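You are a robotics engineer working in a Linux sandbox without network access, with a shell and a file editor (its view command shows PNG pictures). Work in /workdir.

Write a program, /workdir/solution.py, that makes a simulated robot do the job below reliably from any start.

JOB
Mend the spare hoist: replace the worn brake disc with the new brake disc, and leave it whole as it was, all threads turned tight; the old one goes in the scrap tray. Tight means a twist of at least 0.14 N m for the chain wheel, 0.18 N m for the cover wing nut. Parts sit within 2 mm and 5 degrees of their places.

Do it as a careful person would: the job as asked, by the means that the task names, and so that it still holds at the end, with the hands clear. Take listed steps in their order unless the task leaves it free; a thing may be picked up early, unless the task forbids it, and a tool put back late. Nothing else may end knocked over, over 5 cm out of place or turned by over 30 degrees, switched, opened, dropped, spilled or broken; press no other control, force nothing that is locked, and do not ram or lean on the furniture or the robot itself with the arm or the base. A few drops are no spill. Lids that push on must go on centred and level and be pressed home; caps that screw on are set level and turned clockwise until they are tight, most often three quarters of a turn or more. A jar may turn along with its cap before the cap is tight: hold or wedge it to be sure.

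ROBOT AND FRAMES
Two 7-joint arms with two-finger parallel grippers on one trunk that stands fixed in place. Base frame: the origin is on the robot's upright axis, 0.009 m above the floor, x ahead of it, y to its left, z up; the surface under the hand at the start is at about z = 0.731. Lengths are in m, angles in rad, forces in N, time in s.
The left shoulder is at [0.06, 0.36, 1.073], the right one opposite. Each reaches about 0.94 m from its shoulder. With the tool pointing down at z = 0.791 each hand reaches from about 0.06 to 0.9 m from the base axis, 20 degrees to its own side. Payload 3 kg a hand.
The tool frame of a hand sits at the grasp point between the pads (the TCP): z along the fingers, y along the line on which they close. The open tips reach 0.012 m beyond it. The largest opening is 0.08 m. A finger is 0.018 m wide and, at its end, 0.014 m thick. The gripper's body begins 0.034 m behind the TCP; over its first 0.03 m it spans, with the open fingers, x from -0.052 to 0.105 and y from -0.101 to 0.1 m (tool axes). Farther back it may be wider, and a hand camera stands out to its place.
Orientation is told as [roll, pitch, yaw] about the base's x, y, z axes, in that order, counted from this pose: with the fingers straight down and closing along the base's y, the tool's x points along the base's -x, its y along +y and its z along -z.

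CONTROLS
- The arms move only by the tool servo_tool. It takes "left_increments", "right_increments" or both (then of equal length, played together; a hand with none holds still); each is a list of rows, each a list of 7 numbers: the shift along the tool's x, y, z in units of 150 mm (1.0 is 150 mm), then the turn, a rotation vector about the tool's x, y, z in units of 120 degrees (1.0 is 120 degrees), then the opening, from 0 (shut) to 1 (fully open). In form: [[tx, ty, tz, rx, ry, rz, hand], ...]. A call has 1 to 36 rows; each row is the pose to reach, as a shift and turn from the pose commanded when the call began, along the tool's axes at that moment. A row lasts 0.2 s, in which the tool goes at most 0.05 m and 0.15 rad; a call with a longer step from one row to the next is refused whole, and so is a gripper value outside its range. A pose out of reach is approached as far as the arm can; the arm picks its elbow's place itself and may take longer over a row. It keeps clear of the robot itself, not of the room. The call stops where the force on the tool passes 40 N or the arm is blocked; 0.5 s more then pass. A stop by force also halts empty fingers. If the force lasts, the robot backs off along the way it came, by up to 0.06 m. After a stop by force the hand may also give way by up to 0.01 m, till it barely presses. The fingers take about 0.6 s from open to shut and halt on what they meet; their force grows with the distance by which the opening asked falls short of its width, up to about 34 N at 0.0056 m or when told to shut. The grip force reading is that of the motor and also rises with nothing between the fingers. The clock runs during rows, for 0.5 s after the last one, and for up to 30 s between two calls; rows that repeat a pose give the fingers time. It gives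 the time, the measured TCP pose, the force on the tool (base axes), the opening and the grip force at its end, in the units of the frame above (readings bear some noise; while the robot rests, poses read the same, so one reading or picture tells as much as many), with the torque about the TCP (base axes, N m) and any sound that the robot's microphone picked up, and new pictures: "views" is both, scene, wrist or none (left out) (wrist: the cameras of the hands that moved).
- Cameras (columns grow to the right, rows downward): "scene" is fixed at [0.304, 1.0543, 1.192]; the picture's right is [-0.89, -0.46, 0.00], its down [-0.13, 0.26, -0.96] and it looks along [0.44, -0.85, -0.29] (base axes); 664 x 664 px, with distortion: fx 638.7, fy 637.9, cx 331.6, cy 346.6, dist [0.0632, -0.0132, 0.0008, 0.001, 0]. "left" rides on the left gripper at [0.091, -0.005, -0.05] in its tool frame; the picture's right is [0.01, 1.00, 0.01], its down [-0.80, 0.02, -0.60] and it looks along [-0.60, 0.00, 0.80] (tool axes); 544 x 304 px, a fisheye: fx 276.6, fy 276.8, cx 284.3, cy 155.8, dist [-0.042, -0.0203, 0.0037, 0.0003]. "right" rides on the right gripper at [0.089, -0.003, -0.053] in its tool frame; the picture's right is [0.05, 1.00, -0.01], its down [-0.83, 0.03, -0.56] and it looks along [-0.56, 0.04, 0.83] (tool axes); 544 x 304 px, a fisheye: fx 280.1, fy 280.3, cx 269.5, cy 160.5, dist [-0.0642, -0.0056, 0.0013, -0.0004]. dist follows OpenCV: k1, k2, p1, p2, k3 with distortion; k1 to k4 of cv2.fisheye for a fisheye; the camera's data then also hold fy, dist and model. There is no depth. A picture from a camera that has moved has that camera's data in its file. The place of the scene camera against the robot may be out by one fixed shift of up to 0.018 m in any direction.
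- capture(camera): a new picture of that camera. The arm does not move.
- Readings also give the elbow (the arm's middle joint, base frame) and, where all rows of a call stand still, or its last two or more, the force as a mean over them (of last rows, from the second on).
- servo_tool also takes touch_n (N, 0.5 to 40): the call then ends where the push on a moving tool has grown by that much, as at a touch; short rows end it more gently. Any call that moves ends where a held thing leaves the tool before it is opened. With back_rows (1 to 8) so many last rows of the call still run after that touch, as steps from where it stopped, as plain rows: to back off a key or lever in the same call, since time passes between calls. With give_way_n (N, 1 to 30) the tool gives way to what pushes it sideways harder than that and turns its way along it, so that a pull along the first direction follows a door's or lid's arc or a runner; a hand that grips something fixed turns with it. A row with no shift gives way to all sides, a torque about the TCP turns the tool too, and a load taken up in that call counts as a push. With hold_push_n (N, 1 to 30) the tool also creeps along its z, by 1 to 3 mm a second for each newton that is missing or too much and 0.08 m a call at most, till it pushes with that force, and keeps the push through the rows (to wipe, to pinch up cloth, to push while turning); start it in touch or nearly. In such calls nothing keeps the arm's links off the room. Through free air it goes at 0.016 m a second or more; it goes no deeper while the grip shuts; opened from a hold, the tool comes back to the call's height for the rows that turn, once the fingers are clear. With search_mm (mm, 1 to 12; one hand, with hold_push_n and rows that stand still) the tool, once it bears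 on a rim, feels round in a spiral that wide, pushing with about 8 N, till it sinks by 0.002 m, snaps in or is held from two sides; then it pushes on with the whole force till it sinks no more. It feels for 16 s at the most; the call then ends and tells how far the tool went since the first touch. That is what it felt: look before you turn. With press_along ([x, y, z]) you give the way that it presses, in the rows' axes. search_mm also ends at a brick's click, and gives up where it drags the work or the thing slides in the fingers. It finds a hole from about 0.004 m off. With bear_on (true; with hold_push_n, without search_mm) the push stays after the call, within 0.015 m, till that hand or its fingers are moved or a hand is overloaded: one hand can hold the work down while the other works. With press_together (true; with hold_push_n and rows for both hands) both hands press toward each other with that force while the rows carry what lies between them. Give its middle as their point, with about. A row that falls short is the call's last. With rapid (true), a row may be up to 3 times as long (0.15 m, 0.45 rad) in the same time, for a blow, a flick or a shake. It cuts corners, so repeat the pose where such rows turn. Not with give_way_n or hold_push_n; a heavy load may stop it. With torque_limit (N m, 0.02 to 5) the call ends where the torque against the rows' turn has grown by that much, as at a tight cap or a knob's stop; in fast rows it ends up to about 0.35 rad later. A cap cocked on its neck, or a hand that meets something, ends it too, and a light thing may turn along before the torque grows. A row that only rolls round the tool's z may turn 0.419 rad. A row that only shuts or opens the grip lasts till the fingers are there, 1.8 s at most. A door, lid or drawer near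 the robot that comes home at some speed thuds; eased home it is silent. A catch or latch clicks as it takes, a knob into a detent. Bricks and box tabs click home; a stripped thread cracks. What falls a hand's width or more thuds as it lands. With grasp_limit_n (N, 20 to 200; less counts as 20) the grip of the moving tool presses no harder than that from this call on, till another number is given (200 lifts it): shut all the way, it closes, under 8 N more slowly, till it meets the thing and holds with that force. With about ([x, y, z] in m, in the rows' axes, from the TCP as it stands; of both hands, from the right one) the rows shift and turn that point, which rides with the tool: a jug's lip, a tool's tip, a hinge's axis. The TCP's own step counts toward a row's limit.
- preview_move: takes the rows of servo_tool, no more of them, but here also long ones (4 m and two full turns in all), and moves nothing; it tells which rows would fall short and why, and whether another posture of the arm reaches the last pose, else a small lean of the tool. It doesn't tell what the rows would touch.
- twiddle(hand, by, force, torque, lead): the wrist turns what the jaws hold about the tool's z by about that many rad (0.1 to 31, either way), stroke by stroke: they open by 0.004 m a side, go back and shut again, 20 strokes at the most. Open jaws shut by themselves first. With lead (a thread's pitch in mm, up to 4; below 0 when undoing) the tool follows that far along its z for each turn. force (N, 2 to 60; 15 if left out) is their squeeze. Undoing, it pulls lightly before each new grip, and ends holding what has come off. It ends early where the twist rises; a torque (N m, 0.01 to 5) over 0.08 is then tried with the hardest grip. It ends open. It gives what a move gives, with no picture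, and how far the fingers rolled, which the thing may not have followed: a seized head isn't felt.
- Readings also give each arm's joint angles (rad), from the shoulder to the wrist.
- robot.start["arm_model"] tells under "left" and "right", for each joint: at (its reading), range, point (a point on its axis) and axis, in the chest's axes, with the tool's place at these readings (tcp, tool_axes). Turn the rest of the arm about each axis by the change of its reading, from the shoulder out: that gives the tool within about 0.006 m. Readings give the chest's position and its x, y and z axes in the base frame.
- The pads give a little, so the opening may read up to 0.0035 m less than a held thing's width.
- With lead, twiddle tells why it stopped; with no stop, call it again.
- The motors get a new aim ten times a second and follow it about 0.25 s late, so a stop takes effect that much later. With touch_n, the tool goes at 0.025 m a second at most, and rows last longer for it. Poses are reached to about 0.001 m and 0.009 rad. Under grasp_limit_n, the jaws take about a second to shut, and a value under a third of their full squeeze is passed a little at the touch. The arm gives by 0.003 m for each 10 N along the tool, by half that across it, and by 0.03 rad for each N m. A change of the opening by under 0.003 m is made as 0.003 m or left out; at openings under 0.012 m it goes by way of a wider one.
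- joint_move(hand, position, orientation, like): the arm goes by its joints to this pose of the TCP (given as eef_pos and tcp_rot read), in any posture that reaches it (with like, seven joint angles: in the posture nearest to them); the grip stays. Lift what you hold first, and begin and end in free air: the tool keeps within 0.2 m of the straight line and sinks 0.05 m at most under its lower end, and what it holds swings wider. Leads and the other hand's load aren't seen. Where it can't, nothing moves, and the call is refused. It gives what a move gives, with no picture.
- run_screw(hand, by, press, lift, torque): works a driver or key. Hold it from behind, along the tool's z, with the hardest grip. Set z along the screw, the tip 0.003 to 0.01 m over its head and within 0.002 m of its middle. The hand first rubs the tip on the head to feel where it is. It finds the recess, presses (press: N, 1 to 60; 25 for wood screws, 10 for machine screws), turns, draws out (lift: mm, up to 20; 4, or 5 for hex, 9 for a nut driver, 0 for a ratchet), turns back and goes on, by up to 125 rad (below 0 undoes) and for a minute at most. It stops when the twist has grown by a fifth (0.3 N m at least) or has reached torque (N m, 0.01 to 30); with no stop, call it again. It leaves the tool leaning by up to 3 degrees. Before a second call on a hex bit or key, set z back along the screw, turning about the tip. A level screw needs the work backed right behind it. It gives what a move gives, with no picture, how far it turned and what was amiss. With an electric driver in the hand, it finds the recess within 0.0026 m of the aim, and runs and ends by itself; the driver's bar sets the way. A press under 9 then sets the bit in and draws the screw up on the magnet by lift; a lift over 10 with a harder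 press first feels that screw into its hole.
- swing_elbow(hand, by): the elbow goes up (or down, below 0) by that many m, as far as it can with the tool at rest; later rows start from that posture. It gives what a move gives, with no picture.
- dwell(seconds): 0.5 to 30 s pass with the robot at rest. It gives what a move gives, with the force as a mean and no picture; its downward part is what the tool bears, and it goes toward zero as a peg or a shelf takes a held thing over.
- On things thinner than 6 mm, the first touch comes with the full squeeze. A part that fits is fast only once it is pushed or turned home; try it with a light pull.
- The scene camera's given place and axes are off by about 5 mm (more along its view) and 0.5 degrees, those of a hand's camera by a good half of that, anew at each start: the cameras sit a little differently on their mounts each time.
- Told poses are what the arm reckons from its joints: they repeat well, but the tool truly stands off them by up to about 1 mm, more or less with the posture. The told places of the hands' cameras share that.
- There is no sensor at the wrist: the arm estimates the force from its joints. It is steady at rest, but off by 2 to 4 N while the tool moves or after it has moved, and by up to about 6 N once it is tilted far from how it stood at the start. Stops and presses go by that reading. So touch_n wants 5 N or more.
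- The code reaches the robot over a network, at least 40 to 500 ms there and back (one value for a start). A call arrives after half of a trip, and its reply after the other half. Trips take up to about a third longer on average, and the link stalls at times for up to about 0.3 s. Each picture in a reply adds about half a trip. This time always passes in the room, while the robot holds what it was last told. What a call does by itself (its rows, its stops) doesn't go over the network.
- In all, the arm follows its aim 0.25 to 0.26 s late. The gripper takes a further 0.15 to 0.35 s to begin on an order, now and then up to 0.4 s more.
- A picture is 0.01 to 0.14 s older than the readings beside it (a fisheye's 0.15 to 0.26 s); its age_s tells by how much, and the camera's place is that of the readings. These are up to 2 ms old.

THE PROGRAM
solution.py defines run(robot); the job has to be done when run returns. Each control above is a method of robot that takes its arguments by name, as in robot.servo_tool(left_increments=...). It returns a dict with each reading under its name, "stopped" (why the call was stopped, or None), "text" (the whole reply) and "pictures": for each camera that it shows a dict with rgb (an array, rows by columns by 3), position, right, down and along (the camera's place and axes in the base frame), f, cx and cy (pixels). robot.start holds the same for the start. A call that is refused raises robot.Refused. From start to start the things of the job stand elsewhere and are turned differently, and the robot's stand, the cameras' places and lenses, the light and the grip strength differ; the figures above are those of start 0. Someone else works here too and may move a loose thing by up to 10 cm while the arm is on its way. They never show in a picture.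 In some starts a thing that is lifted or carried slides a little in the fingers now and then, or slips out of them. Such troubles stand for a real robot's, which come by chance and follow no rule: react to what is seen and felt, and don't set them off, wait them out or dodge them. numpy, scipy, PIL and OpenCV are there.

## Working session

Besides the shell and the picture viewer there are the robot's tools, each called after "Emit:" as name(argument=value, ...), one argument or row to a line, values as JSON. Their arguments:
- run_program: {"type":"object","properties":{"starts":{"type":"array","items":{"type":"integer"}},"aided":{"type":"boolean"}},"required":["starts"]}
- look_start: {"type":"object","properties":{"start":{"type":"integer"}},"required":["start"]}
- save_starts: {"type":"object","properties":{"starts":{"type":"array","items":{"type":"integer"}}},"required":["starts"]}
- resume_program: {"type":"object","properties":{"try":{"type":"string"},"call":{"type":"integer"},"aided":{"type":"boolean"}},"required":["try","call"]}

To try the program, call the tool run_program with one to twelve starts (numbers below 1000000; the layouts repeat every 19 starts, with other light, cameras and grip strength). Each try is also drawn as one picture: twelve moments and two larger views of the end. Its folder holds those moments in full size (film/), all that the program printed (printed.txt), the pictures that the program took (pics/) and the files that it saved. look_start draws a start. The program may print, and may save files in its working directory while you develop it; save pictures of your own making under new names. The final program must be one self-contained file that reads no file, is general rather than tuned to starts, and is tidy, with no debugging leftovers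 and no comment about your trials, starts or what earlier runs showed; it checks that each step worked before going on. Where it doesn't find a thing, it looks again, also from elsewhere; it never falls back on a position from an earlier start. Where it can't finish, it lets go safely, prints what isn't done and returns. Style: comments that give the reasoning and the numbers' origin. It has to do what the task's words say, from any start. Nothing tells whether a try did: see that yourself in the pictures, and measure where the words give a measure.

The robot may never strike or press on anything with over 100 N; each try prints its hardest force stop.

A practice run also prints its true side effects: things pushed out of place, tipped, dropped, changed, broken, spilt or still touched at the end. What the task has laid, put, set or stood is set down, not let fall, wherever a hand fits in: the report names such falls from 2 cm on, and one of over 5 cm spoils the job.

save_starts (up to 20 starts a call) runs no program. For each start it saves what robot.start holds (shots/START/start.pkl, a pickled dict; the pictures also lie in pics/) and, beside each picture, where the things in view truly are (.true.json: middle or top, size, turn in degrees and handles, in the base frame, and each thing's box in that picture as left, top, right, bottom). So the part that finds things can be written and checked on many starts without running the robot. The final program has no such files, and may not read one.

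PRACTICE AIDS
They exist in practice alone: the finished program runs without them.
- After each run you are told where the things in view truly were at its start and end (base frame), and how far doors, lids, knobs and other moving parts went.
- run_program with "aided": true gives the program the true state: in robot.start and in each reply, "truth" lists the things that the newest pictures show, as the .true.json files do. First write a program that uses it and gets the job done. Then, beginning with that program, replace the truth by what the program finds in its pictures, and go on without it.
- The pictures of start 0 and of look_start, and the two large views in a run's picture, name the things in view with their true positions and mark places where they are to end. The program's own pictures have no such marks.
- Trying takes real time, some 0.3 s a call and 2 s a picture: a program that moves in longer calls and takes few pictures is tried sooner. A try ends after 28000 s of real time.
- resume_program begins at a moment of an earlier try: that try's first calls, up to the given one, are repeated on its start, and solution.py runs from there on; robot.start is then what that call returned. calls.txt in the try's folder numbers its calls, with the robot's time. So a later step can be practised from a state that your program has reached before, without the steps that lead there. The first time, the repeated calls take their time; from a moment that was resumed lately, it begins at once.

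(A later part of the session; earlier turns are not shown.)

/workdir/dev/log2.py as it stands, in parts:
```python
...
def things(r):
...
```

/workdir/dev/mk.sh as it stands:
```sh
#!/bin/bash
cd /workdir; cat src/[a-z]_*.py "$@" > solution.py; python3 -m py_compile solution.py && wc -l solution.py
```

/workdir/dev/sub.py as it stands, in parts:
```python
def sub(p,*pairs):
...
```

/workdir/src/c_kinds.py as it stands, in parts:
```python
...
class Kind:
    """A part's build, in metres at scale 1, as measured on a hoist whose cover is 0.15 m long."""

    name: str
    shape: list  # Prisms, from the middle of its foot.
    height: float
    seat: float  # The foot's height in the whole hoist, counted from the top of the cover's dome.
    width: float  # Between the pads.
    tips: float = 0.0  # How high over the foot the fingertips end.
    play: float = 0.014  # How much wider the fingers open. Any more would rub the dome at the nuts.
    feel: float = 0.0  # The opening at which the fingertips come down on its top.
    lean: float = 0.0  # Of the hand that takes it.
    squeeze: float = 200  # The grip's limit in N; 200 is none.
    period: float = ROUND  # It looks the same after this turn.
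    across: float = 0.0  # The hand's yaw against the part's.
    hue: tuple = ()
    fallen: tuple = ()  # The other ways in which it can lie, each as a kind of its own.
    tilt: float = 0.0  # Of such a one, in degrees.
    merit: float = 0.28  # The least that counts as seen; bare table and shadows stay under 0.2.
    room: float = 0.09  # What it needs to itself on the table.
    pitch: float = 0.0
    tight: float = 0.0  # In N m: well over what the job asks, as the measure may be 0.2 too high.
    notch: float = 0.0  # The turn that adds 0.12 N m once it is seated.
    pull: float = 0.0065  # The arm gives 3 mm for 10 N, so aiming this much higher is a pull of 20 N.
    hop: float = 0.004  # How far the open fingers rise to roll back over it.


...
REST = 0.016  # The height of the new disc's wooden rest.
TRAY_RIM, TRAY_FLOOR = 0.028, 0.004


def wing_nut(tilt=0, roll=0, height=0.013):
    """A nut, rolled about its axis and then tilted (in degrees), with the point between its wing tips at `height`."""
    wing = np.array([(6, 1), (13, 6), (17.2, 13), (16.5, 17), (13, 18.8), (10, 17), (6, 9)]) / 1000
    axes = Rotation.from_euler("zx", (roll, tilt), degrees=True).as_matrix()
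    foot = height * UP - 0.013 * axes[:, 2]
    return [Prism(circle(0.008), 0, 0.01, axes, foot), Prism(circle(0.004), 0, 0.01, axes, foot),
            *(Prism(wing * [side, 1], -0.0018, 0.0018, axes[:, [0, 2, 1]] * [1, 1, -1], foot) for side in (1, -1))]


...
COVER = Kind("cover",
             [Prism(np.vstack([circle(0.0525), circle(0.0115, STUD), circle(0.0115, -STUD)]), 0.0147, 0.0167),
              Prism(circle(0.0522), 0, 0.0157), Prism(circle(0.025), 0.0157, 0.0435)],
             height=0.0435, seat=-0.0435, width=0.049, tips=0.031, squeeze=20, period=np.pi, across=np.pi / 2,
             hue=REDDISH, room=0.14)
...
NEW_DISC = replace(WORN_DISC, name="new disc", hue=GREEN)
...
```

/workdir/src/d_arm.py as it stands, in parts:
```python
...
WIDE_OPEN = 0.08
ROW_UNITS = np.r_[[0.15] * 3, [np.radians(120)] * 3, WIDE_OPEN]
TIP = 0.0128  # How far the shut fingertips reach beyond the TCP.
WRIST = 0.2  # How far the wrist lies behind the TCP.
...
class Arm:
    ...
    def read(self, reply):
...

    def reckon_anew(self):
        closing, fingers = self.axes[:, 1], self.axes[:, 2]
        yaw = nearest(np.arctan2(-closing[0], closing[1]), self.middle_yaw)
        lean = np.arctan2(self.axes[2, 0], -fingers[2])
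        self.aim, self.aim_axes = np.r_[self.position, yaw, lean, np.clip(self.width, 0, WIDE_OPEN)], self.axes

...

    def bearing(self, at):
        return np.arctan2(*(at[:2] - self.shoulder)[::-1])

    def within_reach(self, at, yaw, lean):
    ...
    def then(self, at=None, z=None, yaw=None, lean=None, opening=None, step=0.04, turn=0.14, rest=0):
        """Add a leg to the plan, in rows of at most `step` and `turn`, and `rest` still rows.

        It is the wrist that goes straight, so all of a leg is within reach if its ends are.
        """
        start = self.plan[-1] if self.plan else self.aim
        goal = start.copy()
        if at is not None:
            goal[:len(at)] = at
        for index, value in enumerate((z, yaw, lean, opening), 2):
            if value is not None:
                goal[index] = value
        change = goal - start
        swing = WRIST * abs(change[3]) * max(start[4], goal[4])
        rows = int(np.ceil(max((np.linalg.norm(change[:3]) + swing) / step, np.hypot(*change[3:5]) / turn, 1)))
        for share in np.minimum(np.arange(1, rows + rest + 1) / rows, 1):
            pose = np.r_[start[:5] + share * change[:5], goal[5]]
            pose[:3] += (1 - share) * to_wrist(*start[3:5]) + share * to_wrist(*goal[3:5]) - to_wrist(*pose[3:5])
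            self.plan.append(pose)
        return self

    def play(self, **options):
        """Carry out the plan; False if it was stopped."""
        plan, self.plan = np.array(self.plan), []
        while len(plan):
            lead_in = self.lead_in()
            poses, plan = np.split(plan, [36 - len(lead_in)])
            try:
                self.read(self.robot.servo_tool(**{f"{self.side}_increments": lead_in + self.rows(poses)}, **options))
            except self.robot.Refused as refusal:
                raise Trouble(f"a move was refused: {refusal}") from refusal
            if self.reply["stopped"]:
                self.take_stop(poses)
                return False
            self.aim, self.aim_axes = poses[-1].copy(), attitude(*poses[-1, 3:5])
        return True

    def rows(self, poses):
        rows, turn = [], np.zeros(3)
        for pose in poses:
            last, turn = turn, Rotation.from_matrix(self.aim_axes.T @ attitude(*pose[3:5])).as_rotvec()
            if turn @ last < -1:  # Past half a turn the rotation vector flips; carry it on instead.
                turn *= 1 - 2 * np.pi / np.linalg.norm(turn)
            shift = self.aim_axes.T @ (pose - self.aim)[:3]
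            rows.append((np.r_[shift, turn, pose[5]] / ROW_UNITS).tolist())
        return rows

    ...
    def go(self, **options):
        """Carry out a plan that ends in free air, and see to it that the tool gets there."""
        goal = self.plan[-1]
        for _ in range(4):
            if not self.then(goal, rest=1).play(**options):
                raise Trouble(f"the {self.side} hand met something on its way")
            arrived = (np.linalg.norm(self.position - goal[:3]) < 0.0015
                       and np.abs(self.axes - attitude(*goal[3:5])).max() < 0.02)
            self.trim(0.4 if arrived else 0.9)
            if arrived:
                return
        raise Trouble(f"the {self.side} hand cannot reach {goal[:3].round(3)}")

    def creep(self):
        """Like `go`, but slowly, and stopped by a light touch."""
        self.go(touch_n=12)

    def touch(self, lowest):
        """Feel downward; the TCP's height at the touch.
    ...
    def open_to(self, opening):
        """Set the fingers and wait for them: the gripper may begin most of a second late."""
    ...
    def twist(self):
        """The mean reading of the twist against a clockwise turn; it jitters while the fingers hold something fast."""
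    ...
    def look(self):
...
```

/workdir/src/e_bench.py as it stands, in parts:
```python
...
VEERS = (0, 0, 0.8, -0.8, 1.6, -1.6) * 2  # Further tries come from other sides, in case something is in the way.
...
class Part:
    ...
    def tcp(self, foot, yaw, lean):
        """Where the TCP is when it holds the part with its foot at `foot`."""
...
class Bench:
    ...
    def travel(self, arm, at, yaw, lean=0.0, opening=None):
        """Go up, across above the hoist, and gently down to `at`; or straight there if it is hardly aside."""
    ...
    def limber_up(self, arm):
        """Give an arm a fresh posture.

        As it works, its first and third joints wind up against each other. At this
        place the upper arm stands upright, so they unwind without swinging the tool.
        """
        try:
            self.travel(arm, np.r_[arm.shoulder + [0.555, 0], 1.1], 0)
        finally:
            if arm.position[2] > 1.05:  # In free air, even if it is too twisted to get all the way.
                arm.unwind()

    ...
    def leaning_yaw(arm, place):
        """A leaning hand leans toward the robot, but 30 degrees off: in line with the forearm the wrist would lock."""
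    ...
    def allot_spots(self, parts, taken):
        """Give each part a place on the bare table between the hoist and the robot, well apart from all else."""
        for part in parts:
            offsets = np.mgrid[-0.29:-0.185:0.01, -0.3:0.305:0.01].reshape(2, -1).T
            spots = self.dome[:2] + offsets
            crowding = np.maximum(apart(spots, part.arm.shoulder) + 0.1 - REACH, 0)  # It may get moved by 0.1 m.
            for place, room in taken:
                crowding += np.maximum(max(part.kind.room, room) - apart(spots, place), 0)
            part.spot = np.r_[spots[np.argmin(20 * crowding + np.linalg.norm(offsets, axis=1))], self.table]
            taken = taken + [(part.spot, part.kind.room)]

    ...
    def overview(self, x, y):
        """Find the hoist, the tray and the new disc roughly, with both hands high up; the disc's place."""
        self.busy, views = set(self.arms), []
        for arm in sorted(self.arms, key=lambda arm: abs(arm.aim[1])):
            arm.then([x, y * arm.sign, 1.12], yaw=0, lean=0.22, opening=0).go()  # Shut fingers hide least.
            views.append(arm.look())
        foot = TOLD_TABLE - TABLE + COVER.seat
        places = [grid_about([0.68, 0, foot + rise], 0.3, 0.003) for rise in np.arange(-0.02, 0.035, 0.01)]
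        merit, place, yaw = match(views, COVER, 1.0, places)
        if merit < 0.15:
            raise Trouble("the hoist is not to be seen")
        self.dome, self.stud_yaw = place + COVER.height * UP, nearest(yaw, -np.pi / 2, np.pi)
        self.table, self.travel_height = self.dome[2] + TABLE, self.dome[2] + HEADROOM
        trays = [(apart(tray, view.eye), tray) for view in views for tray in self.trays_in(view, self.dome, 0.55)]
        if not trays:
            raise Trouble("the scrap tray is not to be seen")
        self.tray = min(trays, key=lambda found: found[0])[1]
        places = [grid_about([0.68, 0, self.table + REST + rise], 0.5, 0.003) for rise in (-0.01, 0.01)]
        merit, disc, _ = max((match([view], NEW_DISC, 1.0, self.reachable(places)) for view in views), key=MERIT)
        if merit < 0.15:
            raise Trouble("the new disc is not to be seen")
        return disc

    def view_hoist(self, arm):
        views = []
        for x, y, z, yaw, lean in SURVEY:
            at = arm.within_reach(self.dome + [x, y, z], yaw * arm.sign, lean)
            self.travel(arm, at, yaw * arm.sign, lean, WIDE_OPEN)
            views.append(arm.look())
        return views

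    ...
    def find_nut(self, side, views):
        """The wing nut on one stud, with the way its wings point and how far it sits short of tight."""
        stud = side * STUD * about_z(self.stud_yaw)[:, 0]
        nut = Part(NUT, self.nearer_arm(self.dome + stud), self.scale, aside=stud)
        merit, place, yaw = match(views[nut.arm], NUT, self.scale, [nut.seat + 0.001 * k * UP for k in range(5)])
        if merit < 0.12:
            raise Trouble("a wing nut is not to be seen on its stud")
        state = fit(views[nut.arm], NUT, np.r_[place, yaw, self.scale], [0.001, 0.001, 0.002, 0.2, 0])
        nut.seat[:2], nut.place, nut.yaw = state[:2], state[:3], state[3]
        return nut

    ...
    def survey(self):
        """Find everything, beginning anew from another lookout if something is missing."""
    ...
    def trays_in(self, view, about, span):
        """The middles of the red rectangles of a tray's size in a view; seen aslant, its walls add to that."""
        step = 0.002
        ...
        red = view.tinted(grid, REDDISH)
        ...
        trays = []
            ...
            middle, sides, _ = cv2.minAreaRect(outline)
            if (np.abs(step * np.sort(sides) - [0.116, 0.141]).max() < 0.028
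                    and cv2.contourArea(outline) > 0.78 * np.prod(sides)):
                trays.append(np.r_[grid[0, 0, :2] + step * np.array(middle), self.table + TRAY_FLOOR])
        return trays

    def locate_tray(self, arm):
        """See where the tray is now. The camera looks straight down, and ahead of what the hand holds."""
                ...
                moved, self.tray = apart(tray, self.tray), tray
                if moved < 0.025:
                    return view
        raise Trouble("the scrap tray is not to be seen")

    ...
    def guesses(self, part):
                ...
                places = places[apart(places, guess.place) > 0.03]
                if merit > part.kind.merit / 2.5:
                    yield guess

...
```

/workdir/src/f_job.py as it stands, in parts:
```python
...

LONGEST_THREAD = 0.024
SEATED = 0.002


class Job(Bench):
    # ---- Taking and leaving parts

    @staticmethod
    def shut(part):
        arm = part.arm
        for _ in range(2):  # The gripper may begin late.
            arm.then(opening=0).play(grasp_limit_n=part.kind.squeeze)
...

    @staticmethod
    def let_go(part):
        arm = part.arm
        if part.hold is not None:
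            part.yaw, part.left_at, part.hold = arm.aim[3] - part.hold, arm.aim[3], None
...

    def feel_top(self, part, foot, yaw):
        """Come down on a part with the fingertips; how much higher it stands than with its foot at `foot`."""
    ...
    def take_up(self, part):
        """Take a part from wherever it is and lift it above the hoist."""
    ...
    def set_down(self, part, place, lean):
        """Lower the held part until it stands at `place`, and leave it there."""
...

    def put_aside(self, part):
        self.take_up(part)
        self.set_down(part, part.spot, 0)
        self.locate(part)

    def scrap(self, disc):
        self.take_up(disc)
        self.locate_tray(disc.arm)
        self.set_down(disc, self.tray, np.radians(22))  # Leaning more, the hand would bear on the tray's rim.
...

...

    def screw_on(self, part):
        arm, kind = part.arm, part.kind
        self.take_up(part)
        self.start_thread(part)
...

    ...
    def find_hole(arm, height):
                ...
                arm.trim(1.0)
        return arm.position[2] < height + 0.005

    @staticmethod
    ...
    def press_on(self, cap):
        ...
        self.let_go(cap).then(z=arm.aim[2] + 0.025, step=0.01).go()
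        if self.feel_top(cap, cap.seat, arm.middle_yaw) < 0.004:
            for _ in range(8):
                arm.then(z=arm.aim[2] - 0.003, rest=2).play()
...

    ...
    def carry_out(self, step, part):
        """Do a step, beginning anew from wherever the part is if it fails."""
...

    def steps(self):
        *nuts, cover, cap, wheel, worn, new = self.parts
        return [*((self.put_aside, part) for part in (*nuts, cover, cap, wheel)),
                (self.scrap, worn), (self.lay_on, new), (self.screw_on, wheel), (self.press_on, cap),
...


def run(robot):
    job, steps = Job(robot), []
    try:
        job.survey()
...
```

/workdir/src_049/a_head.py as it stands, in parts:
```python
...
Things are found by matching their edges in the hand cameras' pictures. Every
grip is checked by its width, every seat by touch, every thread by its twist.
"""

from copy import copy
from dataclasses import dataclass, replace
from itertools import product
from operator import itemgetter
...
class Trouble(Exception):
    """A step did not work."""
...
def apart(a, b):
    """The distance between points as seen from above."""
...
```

```bash
cd /workdir && cp -r src src_052 && python3 - <<'E'
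exec(open('dev/sub.py').read())
sub('src/a_head.py',
('''grip is checked by its width, every seat by touch, every thread by its twist.
''','''grip is checked by its width, every seat by touch, every thread by its twist.
A step that fails begins anew, from wherever its part is then found.

Lengths are in metres and angles in radians. The hand's sizes come from the
robot's description; the parts' are scaled to the size of the hoist at hand.
'''))
sub('src/c_kinds.py',
("# In N m: well over what the job asks, as the measure may be 0.2 too high.","# In N m: well over the 0.14 and 0.18 asked for, as the measure may be 0.2 too high."),
("    hue: tuple = ()\n","    hue: tuple = ()  # Its colour, if that sets it apart.\n"),
("    pitch: float = 0.0\n","    pitch: float = 0.0  # Of its thread.\n"),
("TRAY_RIM, TRAY_FLOOR = 0.028, 0.004\n","TRAY_RIM, TRAY_FLOOR = 0.028, 0.004  # Above the table.\n"),
("(10, 17), (6, 9)]) / 1000\n","(10, 17), (6, 9)]) / 1000  # Out, up.\n"))
sub('src/d_arm.py',
("WIDE_OPEN]\nTIP","WIDE_OPEN]  # What 1.0 means in a row of servo_tool.\nTIP"),
("np.split(plan, [36 - len(lead_in)])\n","np.split(plan, [36 - len(lead_in)])  # A call takes 36 rows.\n"),
("    def rows(self, poses):\n",'    def rows(self, poses):\n        """The poses as rows of servo_tool."""\n'),
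("    def reckon_anew(self):\n",'    def reckon_anew(self):\n        """Take the measured pose for the commanded one."""\n'),
("    def bearing(self, at):\n",'    def bearing(self, at):\n        """The direction from the shoulder to a place."""\n'),
("        It is the wrist that goes straight, so all of a leg is within reach if its ends are.\n",
 "        The defaults keep under a row's limits of 0.05 m and 0.15 rad. It is the\n        wrist that goes straight, so all of a leg is within reach if its ends are.\n"),
('"""Like `go`, but slowly, and stopped by a light touch."""','"""Like `go`, but slowly, and stopped by a touch of twice the force estimate\'s worst error."""'),
('"""Carry out a plan that ends in free air, and see to it that the tool gets there."""',
 '"""Carry out a plan that ends in free air, and see that the tool gets there about as closely as it can."""'))
sub('src/e_bench.py',
('''        As it works, its first and third joints wind up against each other. At this
        place the upper arm stands upright, so they unwind without swinging the tool.
''','''        As it works, its first and third joints wind up against each other. With the hand 0.555 m
        ahead of the shoulder the upper arm stands upright, so they unwind without swinging the tool.
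'''),
('''        """Give each part a place on the bare table between the hoist and the robot, well apart from all else."""
        for part in parts:
            offsets = np.mgrid[-0.29:-0.185:0.01, -0.3:0.305:0.01].reshape(2, -1).T
            spots = self.dome[:2] + offsets
''','''        """Give each part a place on the bare table between the hoist and the robot, well apart from all else."""
        # From 0.19 m on the hand clears the hoist at any yaw; up to 0.29 m is well inside the table's edge.
        offsets = np.mgrid[-0.29:-0.185:0.01, -0.3:0.305:0.01].reshape(2, -1).T
        spots = self.dome[:2] + offsets
        for part in parts:
'''),
('''        if merit < 0.15:
            raise Trouble("the hoist is not''','''        if merit < COVER.merit / 2:  # From this far off, edges are faint; a close look follows.
            raise Trouble("the hoist is not'''),
('''        if merit < 0.15:
            raise Trouble("the new disc''','''        if merit < NEW_DISC.merit / 2:
            raise Trouble("the new disc'''),
("    def view_hoist(self, arm):\n",'    def view_hoist(self, arm):\n        """Pictures of the hoist from all round."""\n'),
("        if merit < 0.12:\n","        if merit < 0.12:  # Little will do, as nothing else can be at that place.\n"),
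("            if (np.abs(step * np.sort(sides) - [0.116, 0.141]).max() < 0.028\n                    and cv2.contourArea(outline) > 0.78 * np.prod(sides)):\n",
 "            if (np.abs(step * np.sort(sides) - [0.116, 0.141]).max() < 0.028\n                    and cv2.contourArea(outline) > 0.78 * np.prod(sides)):  # Fuller than an ellipse.\n"),
("                if moved < 0.025:\n","                if moved < 0.025:  # Else it was seen aslant, so look again from right above it.\n"),
("if merit > part.kind.merit / 2.5:\n","if merit > part.kind.merit / 2.5:  # Worth a close look.\n"))
sub('src/f_job.py',
("LONGEST_THREAD = 0.024\nSEATED = 0.002\n","LONGEST_THREAD = 0.024  # Four turns of the wheel, which has under three.\nSEATED = 0.002  # The job's tolerance.\n"),
("class Job(Bench):\n",'class Job(Bench):\n    """The steps of the repair."""\n\n'),
("    def shut(part):\n",'    def shut(part):\n        """Grip a part, or go on gripping it, and check its width; the pads give by a millimetre or two."""\n'),
("    def let_go(part):\n",'    def let_go(part):\n        """Open the fingers, noting how the part is turned; its arm."""\n'),
("    def put_aside(self, part):\n",'    def put_aside(self, part):\n        """Take a part off the hoist, stand it on the table, and see that it is there."""\n'),
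("    def scrap(self, disc):\n",'    def scrap(self, disc):\n        """Take the worn disc off, lay it in the tray, and see that it is there."""\n'),
("    def screw_on(self, part):\n",'    def screw_on(self, part):\n        """Put the wheel or a nut on its thread, turn it by half turns until it is tight, and feel its seat."""\n'),
("    def steps(self):\n",'    def steps(self):\n        """What is to be done, and to which part, in order."""\n'),
("def run(robot):\n",'def run(robot):\n    """Do the repair, or as much of it as can be done, and leave the hands clear."""\n'),
("        return arm.position[2] < height + 0.005\n","        return arm.position[2] < height + 0.005  # It may sit that much lower in the fingers.\n"),
("        if self.feel_top(cap, cap.seat, arm.middle_yaw) < 0.004:\n","        if self.feel_top(cap, cap.seat, arm.middle_yaw) < 0.004:  # Any higher, it is cocked, and is not forced.\n"))
E
awk 'length>120' src/*.py; dev/mk.sh; python3 -m pyflakes solution.py 2>/dev/null; python3 -m pycodestyle --max-line-length=120 solution.py 2>/dev/null | head; grep -h "## match cover 2\|## match new disc 1" runs/052_start17[3-6]/log.txt | cut -c1-50 | head -20
```

```text
1236 solution.py
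## match cover 2 0.2667 [0.701, 0.057, 0.8385] 1.4
## match new disc 1 0.2674 [0.842, 0.087, 0.747] 0
## match new disc 1 0.5093 [0.743, 0.219, 0.727] 0
## match new disc 1 0.6236 [0.733, 0.225, 0.7489] 
## match new disc 1 0.6111 [0.733, 0.2253, 0.7489]
## match cover 2 0.3092 [0.728, -0.096, 0.8485] 1.
## match cover 2 0.2746 [0.728, -0.093, 0.8485] 1.
## match new disc 1 0.522 [0.71, 0.108, 0.737] 0.0
## match new disc 1 0.5433 [0.707, 0.078, 0.737] 0
## match new disc 1 0.5941 [0.703, 0.089, 0.7589] 
## match new disc 1 0.6007 [0.7034, 0.0895, 0.7589
## match cover 2 0.3761 [0.758, 0.042, 0.8485] 1.6
## match new disc 1 0.384 [0.617, 0.267, 0.737] 0.
## match new disc 1 0.5349 [0.62, 0.249, 0.737] 0.
## match new disc 1 0.6858 [0.617, 0.25, 0.7548] 0
## match new disc 1 0.6893 [0.617, 0.2501, 0.7548]
## match cover 2 0.3171 [0.746, -0.078, 0.8485] 1.
## match new disc 1 0.4974 [0.863, 0.174, 0.737] 0
## match new disc 1 0.4684 [0.86, 0.192, 0.737] 0.
## match new disc 1 0.5861 [0.849, 0.182, 0.758] 0
```

```bash
cd /workdir && cat > dev/drop7.py <<'E'


# worn disc dropped over the tray
def run(robot):
    job=Job(robot); job.survey()
    rng=np.random.default_rng(int(job.dome[0]*1e7))
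    for s in job.steps()[:5]: job.carry_out(*s)
    disc=job.parts[5]; arm=disc.arm
    global VEERS; VEERS=VEERS[:6]
    def where():
        T=things(robot.capture(camera=arm.side))+things(robot.capture(camera='scene'))
        d=[o for o in T if o['name']=='worn brake disc'][:1]; t=[o for o in T if o['name']=='scrap tray'][:1]
        return [((np.array(o['centre'])-job.tray).round(3).tolist(),o['tilt']) for o in d+t]
    try:
        job.carry_out(job.take_up,disc)
        for k in range(4):
            job.locate_tray(arm)
            a=rng.uniform(0,6.28); r=rng.uniform(0,0.05); h=rng.choice([0.08,0.2])
            yaw=job.leaning_yaw(arm,job.tray); foot=job.tray+[r*np.cos(a),r*np.sin(a),h]
            job.travel(arm,disc.tcp(foot,yaw,0.45),yaw,0.45)
            arm.open_to(0.065).open_to(0); arm.then(rest=8).play()
            first=[1]
            def step(disc):
                if first: first.pop(); raise Trouble('DROP %s'%where())
                job.take_up(disc); print('held',where()[1:])
            job.carry_out(step,disc)
        job.set_down(disc,job.tray,0.38)
    except Trouble as t: print('TROUBLE',t,where())
_p=print
def print(*a,**k):
    if a and str(a[0]).startswith('Trouble with the worn disc: '): _p(a[0][28:],end=' ')
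    else: _p(*a,**k)
E
dev/mk.sh dev/log2.py dev/drop7.py
```

```text
1315 solution.py
```

Emit:
run_program(
  starts=[0,8,13,11],
  aided=true,
)

```text
start 0: the program ran to its end; ended at 1072 s after 454 calls; force stops 0; side effects: hoist disc worn was dropped, not set down; picture: runs/053_start0/film.png
truly, at the start (base frame, m): bronze backing ring middle [0.732, 0.133, 0.819], turned -85.0 degrees; ratchet middle [0.732, 0.133, 0.826], turned -85.0 degrees; new brake disc middle [0.721, 0.386, 0.75], turned 64.0 degrees; hoist cover middle [0.732, 0.133, 0.868], turned -85.0 degrees; chain wheel middle [0.732, 0.133, 0.853], turned -85.0 degrees; cover wing nut middle [0.726, 0.195, 0.873], turned 176.0 degrees; cover wing nut middle [0.738, 0.071, 0.872], turned -91.0 degrees; worn brake disc middle [0.732, 0.133, 0.833], turned -85.0 degrees; hoist scrap top [0.646, -0.1, 0.735], turned -69.0 degrees; scrap tray middle [0.646, -0.1, 0.745], turned -69.0 degrees
truly, at the end (base frame, m): bronze backing ring middle [0.732, 0.133, 0.819], turned -85.0 degrees; ratchet middle [0.732, 0.133, 0.826], turned -85.0 degrees; new brake disc middle [0.721, 0.386, 0.75], turned 64.0 degrees; hoist cover middle [0.462, -0.117, 0.752], turned -85.0 degrees; chain wheel middle [0.542, 0.134, 0.748], turned 6.0 degrees; shaft cap middle [0.542, 0.242, 0.738], turned -85.0 degrees; cover wing nut middle [0.512, 0.023, 0.74], turned 20.0 degrees; cover wing nut middle [0.543, 0.333, 0.74], turned 20.0 degrees; worn brake disc middle [0.577, -0.064, 0.738], turned -91.0 degrees; hoist scrap top [0.576, -0.107, 0.735], turned -62.0 degrees; scrap tray middle [0.576, -0.107, 0.745], turned -62.0 degrees
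DROP [([-0.001, 0.026, 0.003], 0), ([-0.0, -0.001, 0.01], 0)]. the fingers did not close on it squarely. it lies at another height than it seemed to. the fingers did not close on it squarely. the fingers did not close on it squarely. the fingers did not close on it squarely. TROUBLE every try with the worn disc failed [([-0.069, 0.035, 0.003], 0), ([-0.07, -0.008, 0.01], 0)]

start 8: the program ran to its end; ended at 1495 s after 588 calls; force stops 2, the hardest at 40 N; side effects: hoist disc worn was dropped, not set down; picture: runs/053_start8/film.png
truly, at the start (base frame, m): bronze backing ring middle [0.704, 0.124, 0.821], turned -88.0 degrees; ratchet middle [0.704, 0.124, 0.828], turned -88.0 degrees; new brake disc middle [0.543, 0.299, 0.753], turned 75.0 degrees; hoist cover middle [0.704, 0.124, 0.869], turned -88.0 degrees; chain wheel middle [0.704, 0.124, 0.855], turned -88.0 degrees; cover wing nut middle [0.702, 0.186, 0.873], turned -88.0 degrees; cover wing nut middle [0.706, 0.062, 0.873], turned -88.0 degrees; worn brake disc middle [0.704, 0.124, 0.835], turned -88.0 degrees; hoist scrap top [0.588, -0.172, 0.737], turned -87.0 degrees; scrap tray middle [0.588, -0.172, 0.746], turned -87.0 degrees; disc rest middle [0.542, 0.298, 0.742], turned -85.0 degrees
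truly, at the end (base frame, m): bronze backing ring middle [0.704, 0.124, 0.821], turned -88.0 degrees; ratchet middle [0.704, 0.124, 0.828], turned -88.0 degrees; new brake disc middle [0.543, 0.299, 0.753], turned 75.0 degrees; hoist cover middle [0.424, -0.097, 0.755], turned -88.0 degrees; chain wheel middle [0.514, 0.123, 0.75], turned -179.0 degrees; shaft cap middle [0.514, 0.013, 0.741], turned -88.0 degrees; cover wing nut middle [0.424, 0.053, 0.743], turned -159.0 degrees; cover wing nut middle [0.414, 0.175, 0.743], turned -158.0 degrees; worn brake disc middle [0.582, -0.149, 0.74], turned 126.0 degrees; hoist scrap top [0.58, -0.134, 0.737], turned -85.0 degrees; scrap tray middle [0.58, -0.134, 0.746], turned -85.0 degrees; disc rest middle [0.542, 0.298, 0.742], turned -85.0 degrees
DROP [([0.042, -0.12, -0.002], 0), ([0.002, -0.001, 0.008], 0)]. held [([0.001, 0.0, 0.008], 0)]
DROP [([0.023, -0.003, 0.002], 0), ([0.001, -0.001, 0.008], 0)]. held [([0.001, -0.001, 0.008], 0)]
DROP [([-0.005, 0.026, 0.002], 0), ([0.001, -0.001, 0.008], 0)]. the fingers did not close on it squarely. it lies at another height than it seemed to. it lies at another height than it seemed to. held [([-0.003, 0.021, 0.008], 0)]
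DROP [([0.005, 0.021, 0.002], 0), ([0.002, -0.0, 0.008], 0)]. the fingers did not close on it squarely. it lies at another height than it seemed to. it lies at another height than it seemed to. held [([-0.002, 0.015, 0.008], 0)]

start 13: the program ran to its end; ended at 1811 s after 730 calls; force stops 2, the hardest at 40 N; side effects: hoist disc worn was dropped, not set down; picture: runs/053_start13/film.png
truly, at the start (base frame, m): bronze backing ring middle [0.672, 0.095, 0.827], turned -88.0 degrees; ratchet middle [0.672, 0.095, 0.834], turned -88.0 degrees; new brake disc middle [0.582, 0.256, 0.757], turned 76.0 degrees; hoist cover middle [0.672, 0.095, 0.876], turned -88.0 degrees; chain wheel middle [0.672, 0.095, 0.862], turned -88.0 degrees; cover wing nut middle [0.67, 0.158, 0.882], turned 28.0 degrees; cover wing nut middle [0.674, 0.032, 0.88], turned -88.0 degrees; hoist scrap top [0.68, -0.164, 0.742], turned -64.0 degrees; disc rest middle [0.586, 0.253, 0.746], turned -130.0 degrees; scrap tray middle [0.68, -0.164, 0.752], turned -64.0 degrees
truly, at the end (base frame, m): 
DROP [([-0.013, -0.002, 0.004], 0), ([0.007, 0.001, 0.011], 0)]. held [([0.006, -0.0, 0.011], 0)]
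DROP [([0.001, -0.004, 0.004], 0), ([0.008, -0.002, 0.011], 0)]. held [([0.008, -0.002, 0.011], 0)]
DROP []. held [([0.011, 0.005, 0.011], 0)]
DROP []. the fingers did not close on it squarely. the fingers did not close on it squarely. the fingers did not close on it squarely. the worn disc is not to be seen. it lies at another height than it seemed to. TROUBLE every try with the worn disc failed []

start 11: the program ran to its end; ended at 1068 s after 480 calls; force stops 0; side effects: none; picture: runs/053_start11/film.png
truly, at the start (base frame, m): bronze backing ring middle [0.653, -0.028, 0.831], turned -92.0 degrees; ratchet middle [0.653, -0.028, 0.838], turned -92.0 degrees; new brake disc middle [0.609, 0.228, 0.763], turned 86.0 degrees; hoist cover middle [0.653, -0.028, 0.88], turned -92.0 degrees; chain wheel middle [0.653, -0.028, 0.865], turned -92.0 degrees; cover wing nut middle [0.655, 0.034, 0.884], turned 16.0 degrees; cover wing nut middle [0.651, -0.09, 0.885], turned -84.0 degrees; worn brake disc middle [0.653, -0.028, 0.846], turned -92.0 degrees; hoist scrap top [0.562, -0.351, 0.747], turned -128.0 degrees; scrap tray middle [0.562, -0.351, 0.757], turned -128.0 degrees; disc rest middle [0.612, 0.227, 0.752], turned -94.0 degrees
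truly, at the end (base frame, m): bronze backing ring middle [0.653, -0.028, 0.831], turned -92.0 degrees; ratchet middle [0.653, -0.028, 0.838], turned -92.0 degrees; new brake disc middle [0.609, 0.228, 0.763], turned 86.0 degrees; hoist cover middle [0.405, -0.268, 0.765], turned -92.0 degrees; chain wheel middle [0.463, -0.028, 0.76], turned -6.0 degrees; shaft cap middle [0.463, -0.139, 0.751], turned -92.0 degrees; cover wing nut middle [0.464, 0.082, 0.753], turned -158.0 degrees; cover wing nut middle [0.374, -0.097, 0.753], turned -24.0 degrees; worn brake disc middle [0.567, -0.437, 0.75], turned -122.0 degrees; hoist scrap top [0.568, -0.401, 0.747], turned -132.0 degrees; scrap tray middle [0.568, -0.401, 0.757], turned -132.0 degrees
DROP [([0.007, -0.012, 0.003], 0), ([-0.001, -0.002, 0.01], 0)]. held [([-0.001, -0.002, 0.01], 0)]
DROP [([-0.004, -0.005, 0.003], 0), ([-0.001, -0.001, 0.01], 0)]. held [([-0.001, -0.001, 0.01], 0)]
DROP [([-0.01, -0.038, 0.003], 0), ([-0.001, -0.002, 0.01], 0)]. it lies at another height than it seemed to. it lies at another height than it seemed to. the fingers did not close on it squarely. it lies at another height than it seemed to. the fingers did not close on it squarely. TROUBLE every try with the worn disc failed [([0.004, -0.088, 0.003], 0), ([0.005, -0.052, 0.01], 0)]
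```

```bash
cd /workdir && ls && wc -l src/*.py && cat dev/mk.sh && cat dev/drop7.py
```

```text
__pycache__
dev
log.txt
old
pics
runs
shots
solution.py
src
src_039
src_045
src_049
src_052
start0
truth.py
   46 src/a_head.py
  188 src/b_vision.py
   82 src/c_kinds.py
  201 src/d_arm.py
  379 src/e_bench.py
  340 src/f_job.py
 1236 total
#!/bin/bash
cd /workdir; cat src/[a-z]_*.py "$@" > solution.py; python3 -m py_compile solution.py && wc -l solution.py


# worn disc dropped over the tray
def run(robot):
    job=Job(robot); job.survey()
    rng=np.random.default_rng(int(job.dome[0]*1e7))
    for s in job.steps()[:5]: job.carry_out(*s)
    disc=job.parts[5]; arm=disc.arm
    global VEERS; VEERS=VEERS[:6]
    def where():
        T=things(robot.capture(camera=arm.side))+things(robot.capture(camera='scene'))
        d=[o for o in T if o['name']=='worn brake disc'][:1]; t=[o for o in T if o['name']=='scrap tray'][:1]
        return [((np.array(o['centre'])-job.tray).round(3).tolist(),o['tilt']) for o in d+t]
    try:
        job.carry_out(job.take_up,disc)
        for k in range(4):
            job.locate_tray(arm)
            a=rng.uniform(0,6.28); r=rng.uniform(0,0.05); h=rng.choice([0.08,0.2])
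            yaw=job.leaning_yaw(arm,job.tray); foot=job.tray+[r*np.cos(a),r*np.sin(a),h]
            job.travel(arm,disc.tcp(foot,yaw,0.45),yaw,0.45)
            arm.open_to(0.065).open_to(0); arm.then(rest=8).play()
            first=[1]
            def step(disc):
                if first: first.pop(); raise Trouble('DROP %s'%where())
                job.take_up(disc); print('held',where()[1:])
            job.carry_out(step,disc)
        job.set_down(disc,job.tray,0.38)
    except Trouble as t: print('TROUBLE',t,where())
_p=print
def print(*a,**k):
    if a and str(a[0]).startswith('Trouble with the worn disc: '): _p(a[0][28:],end=' ')
    else: _p(*a,**k)
```

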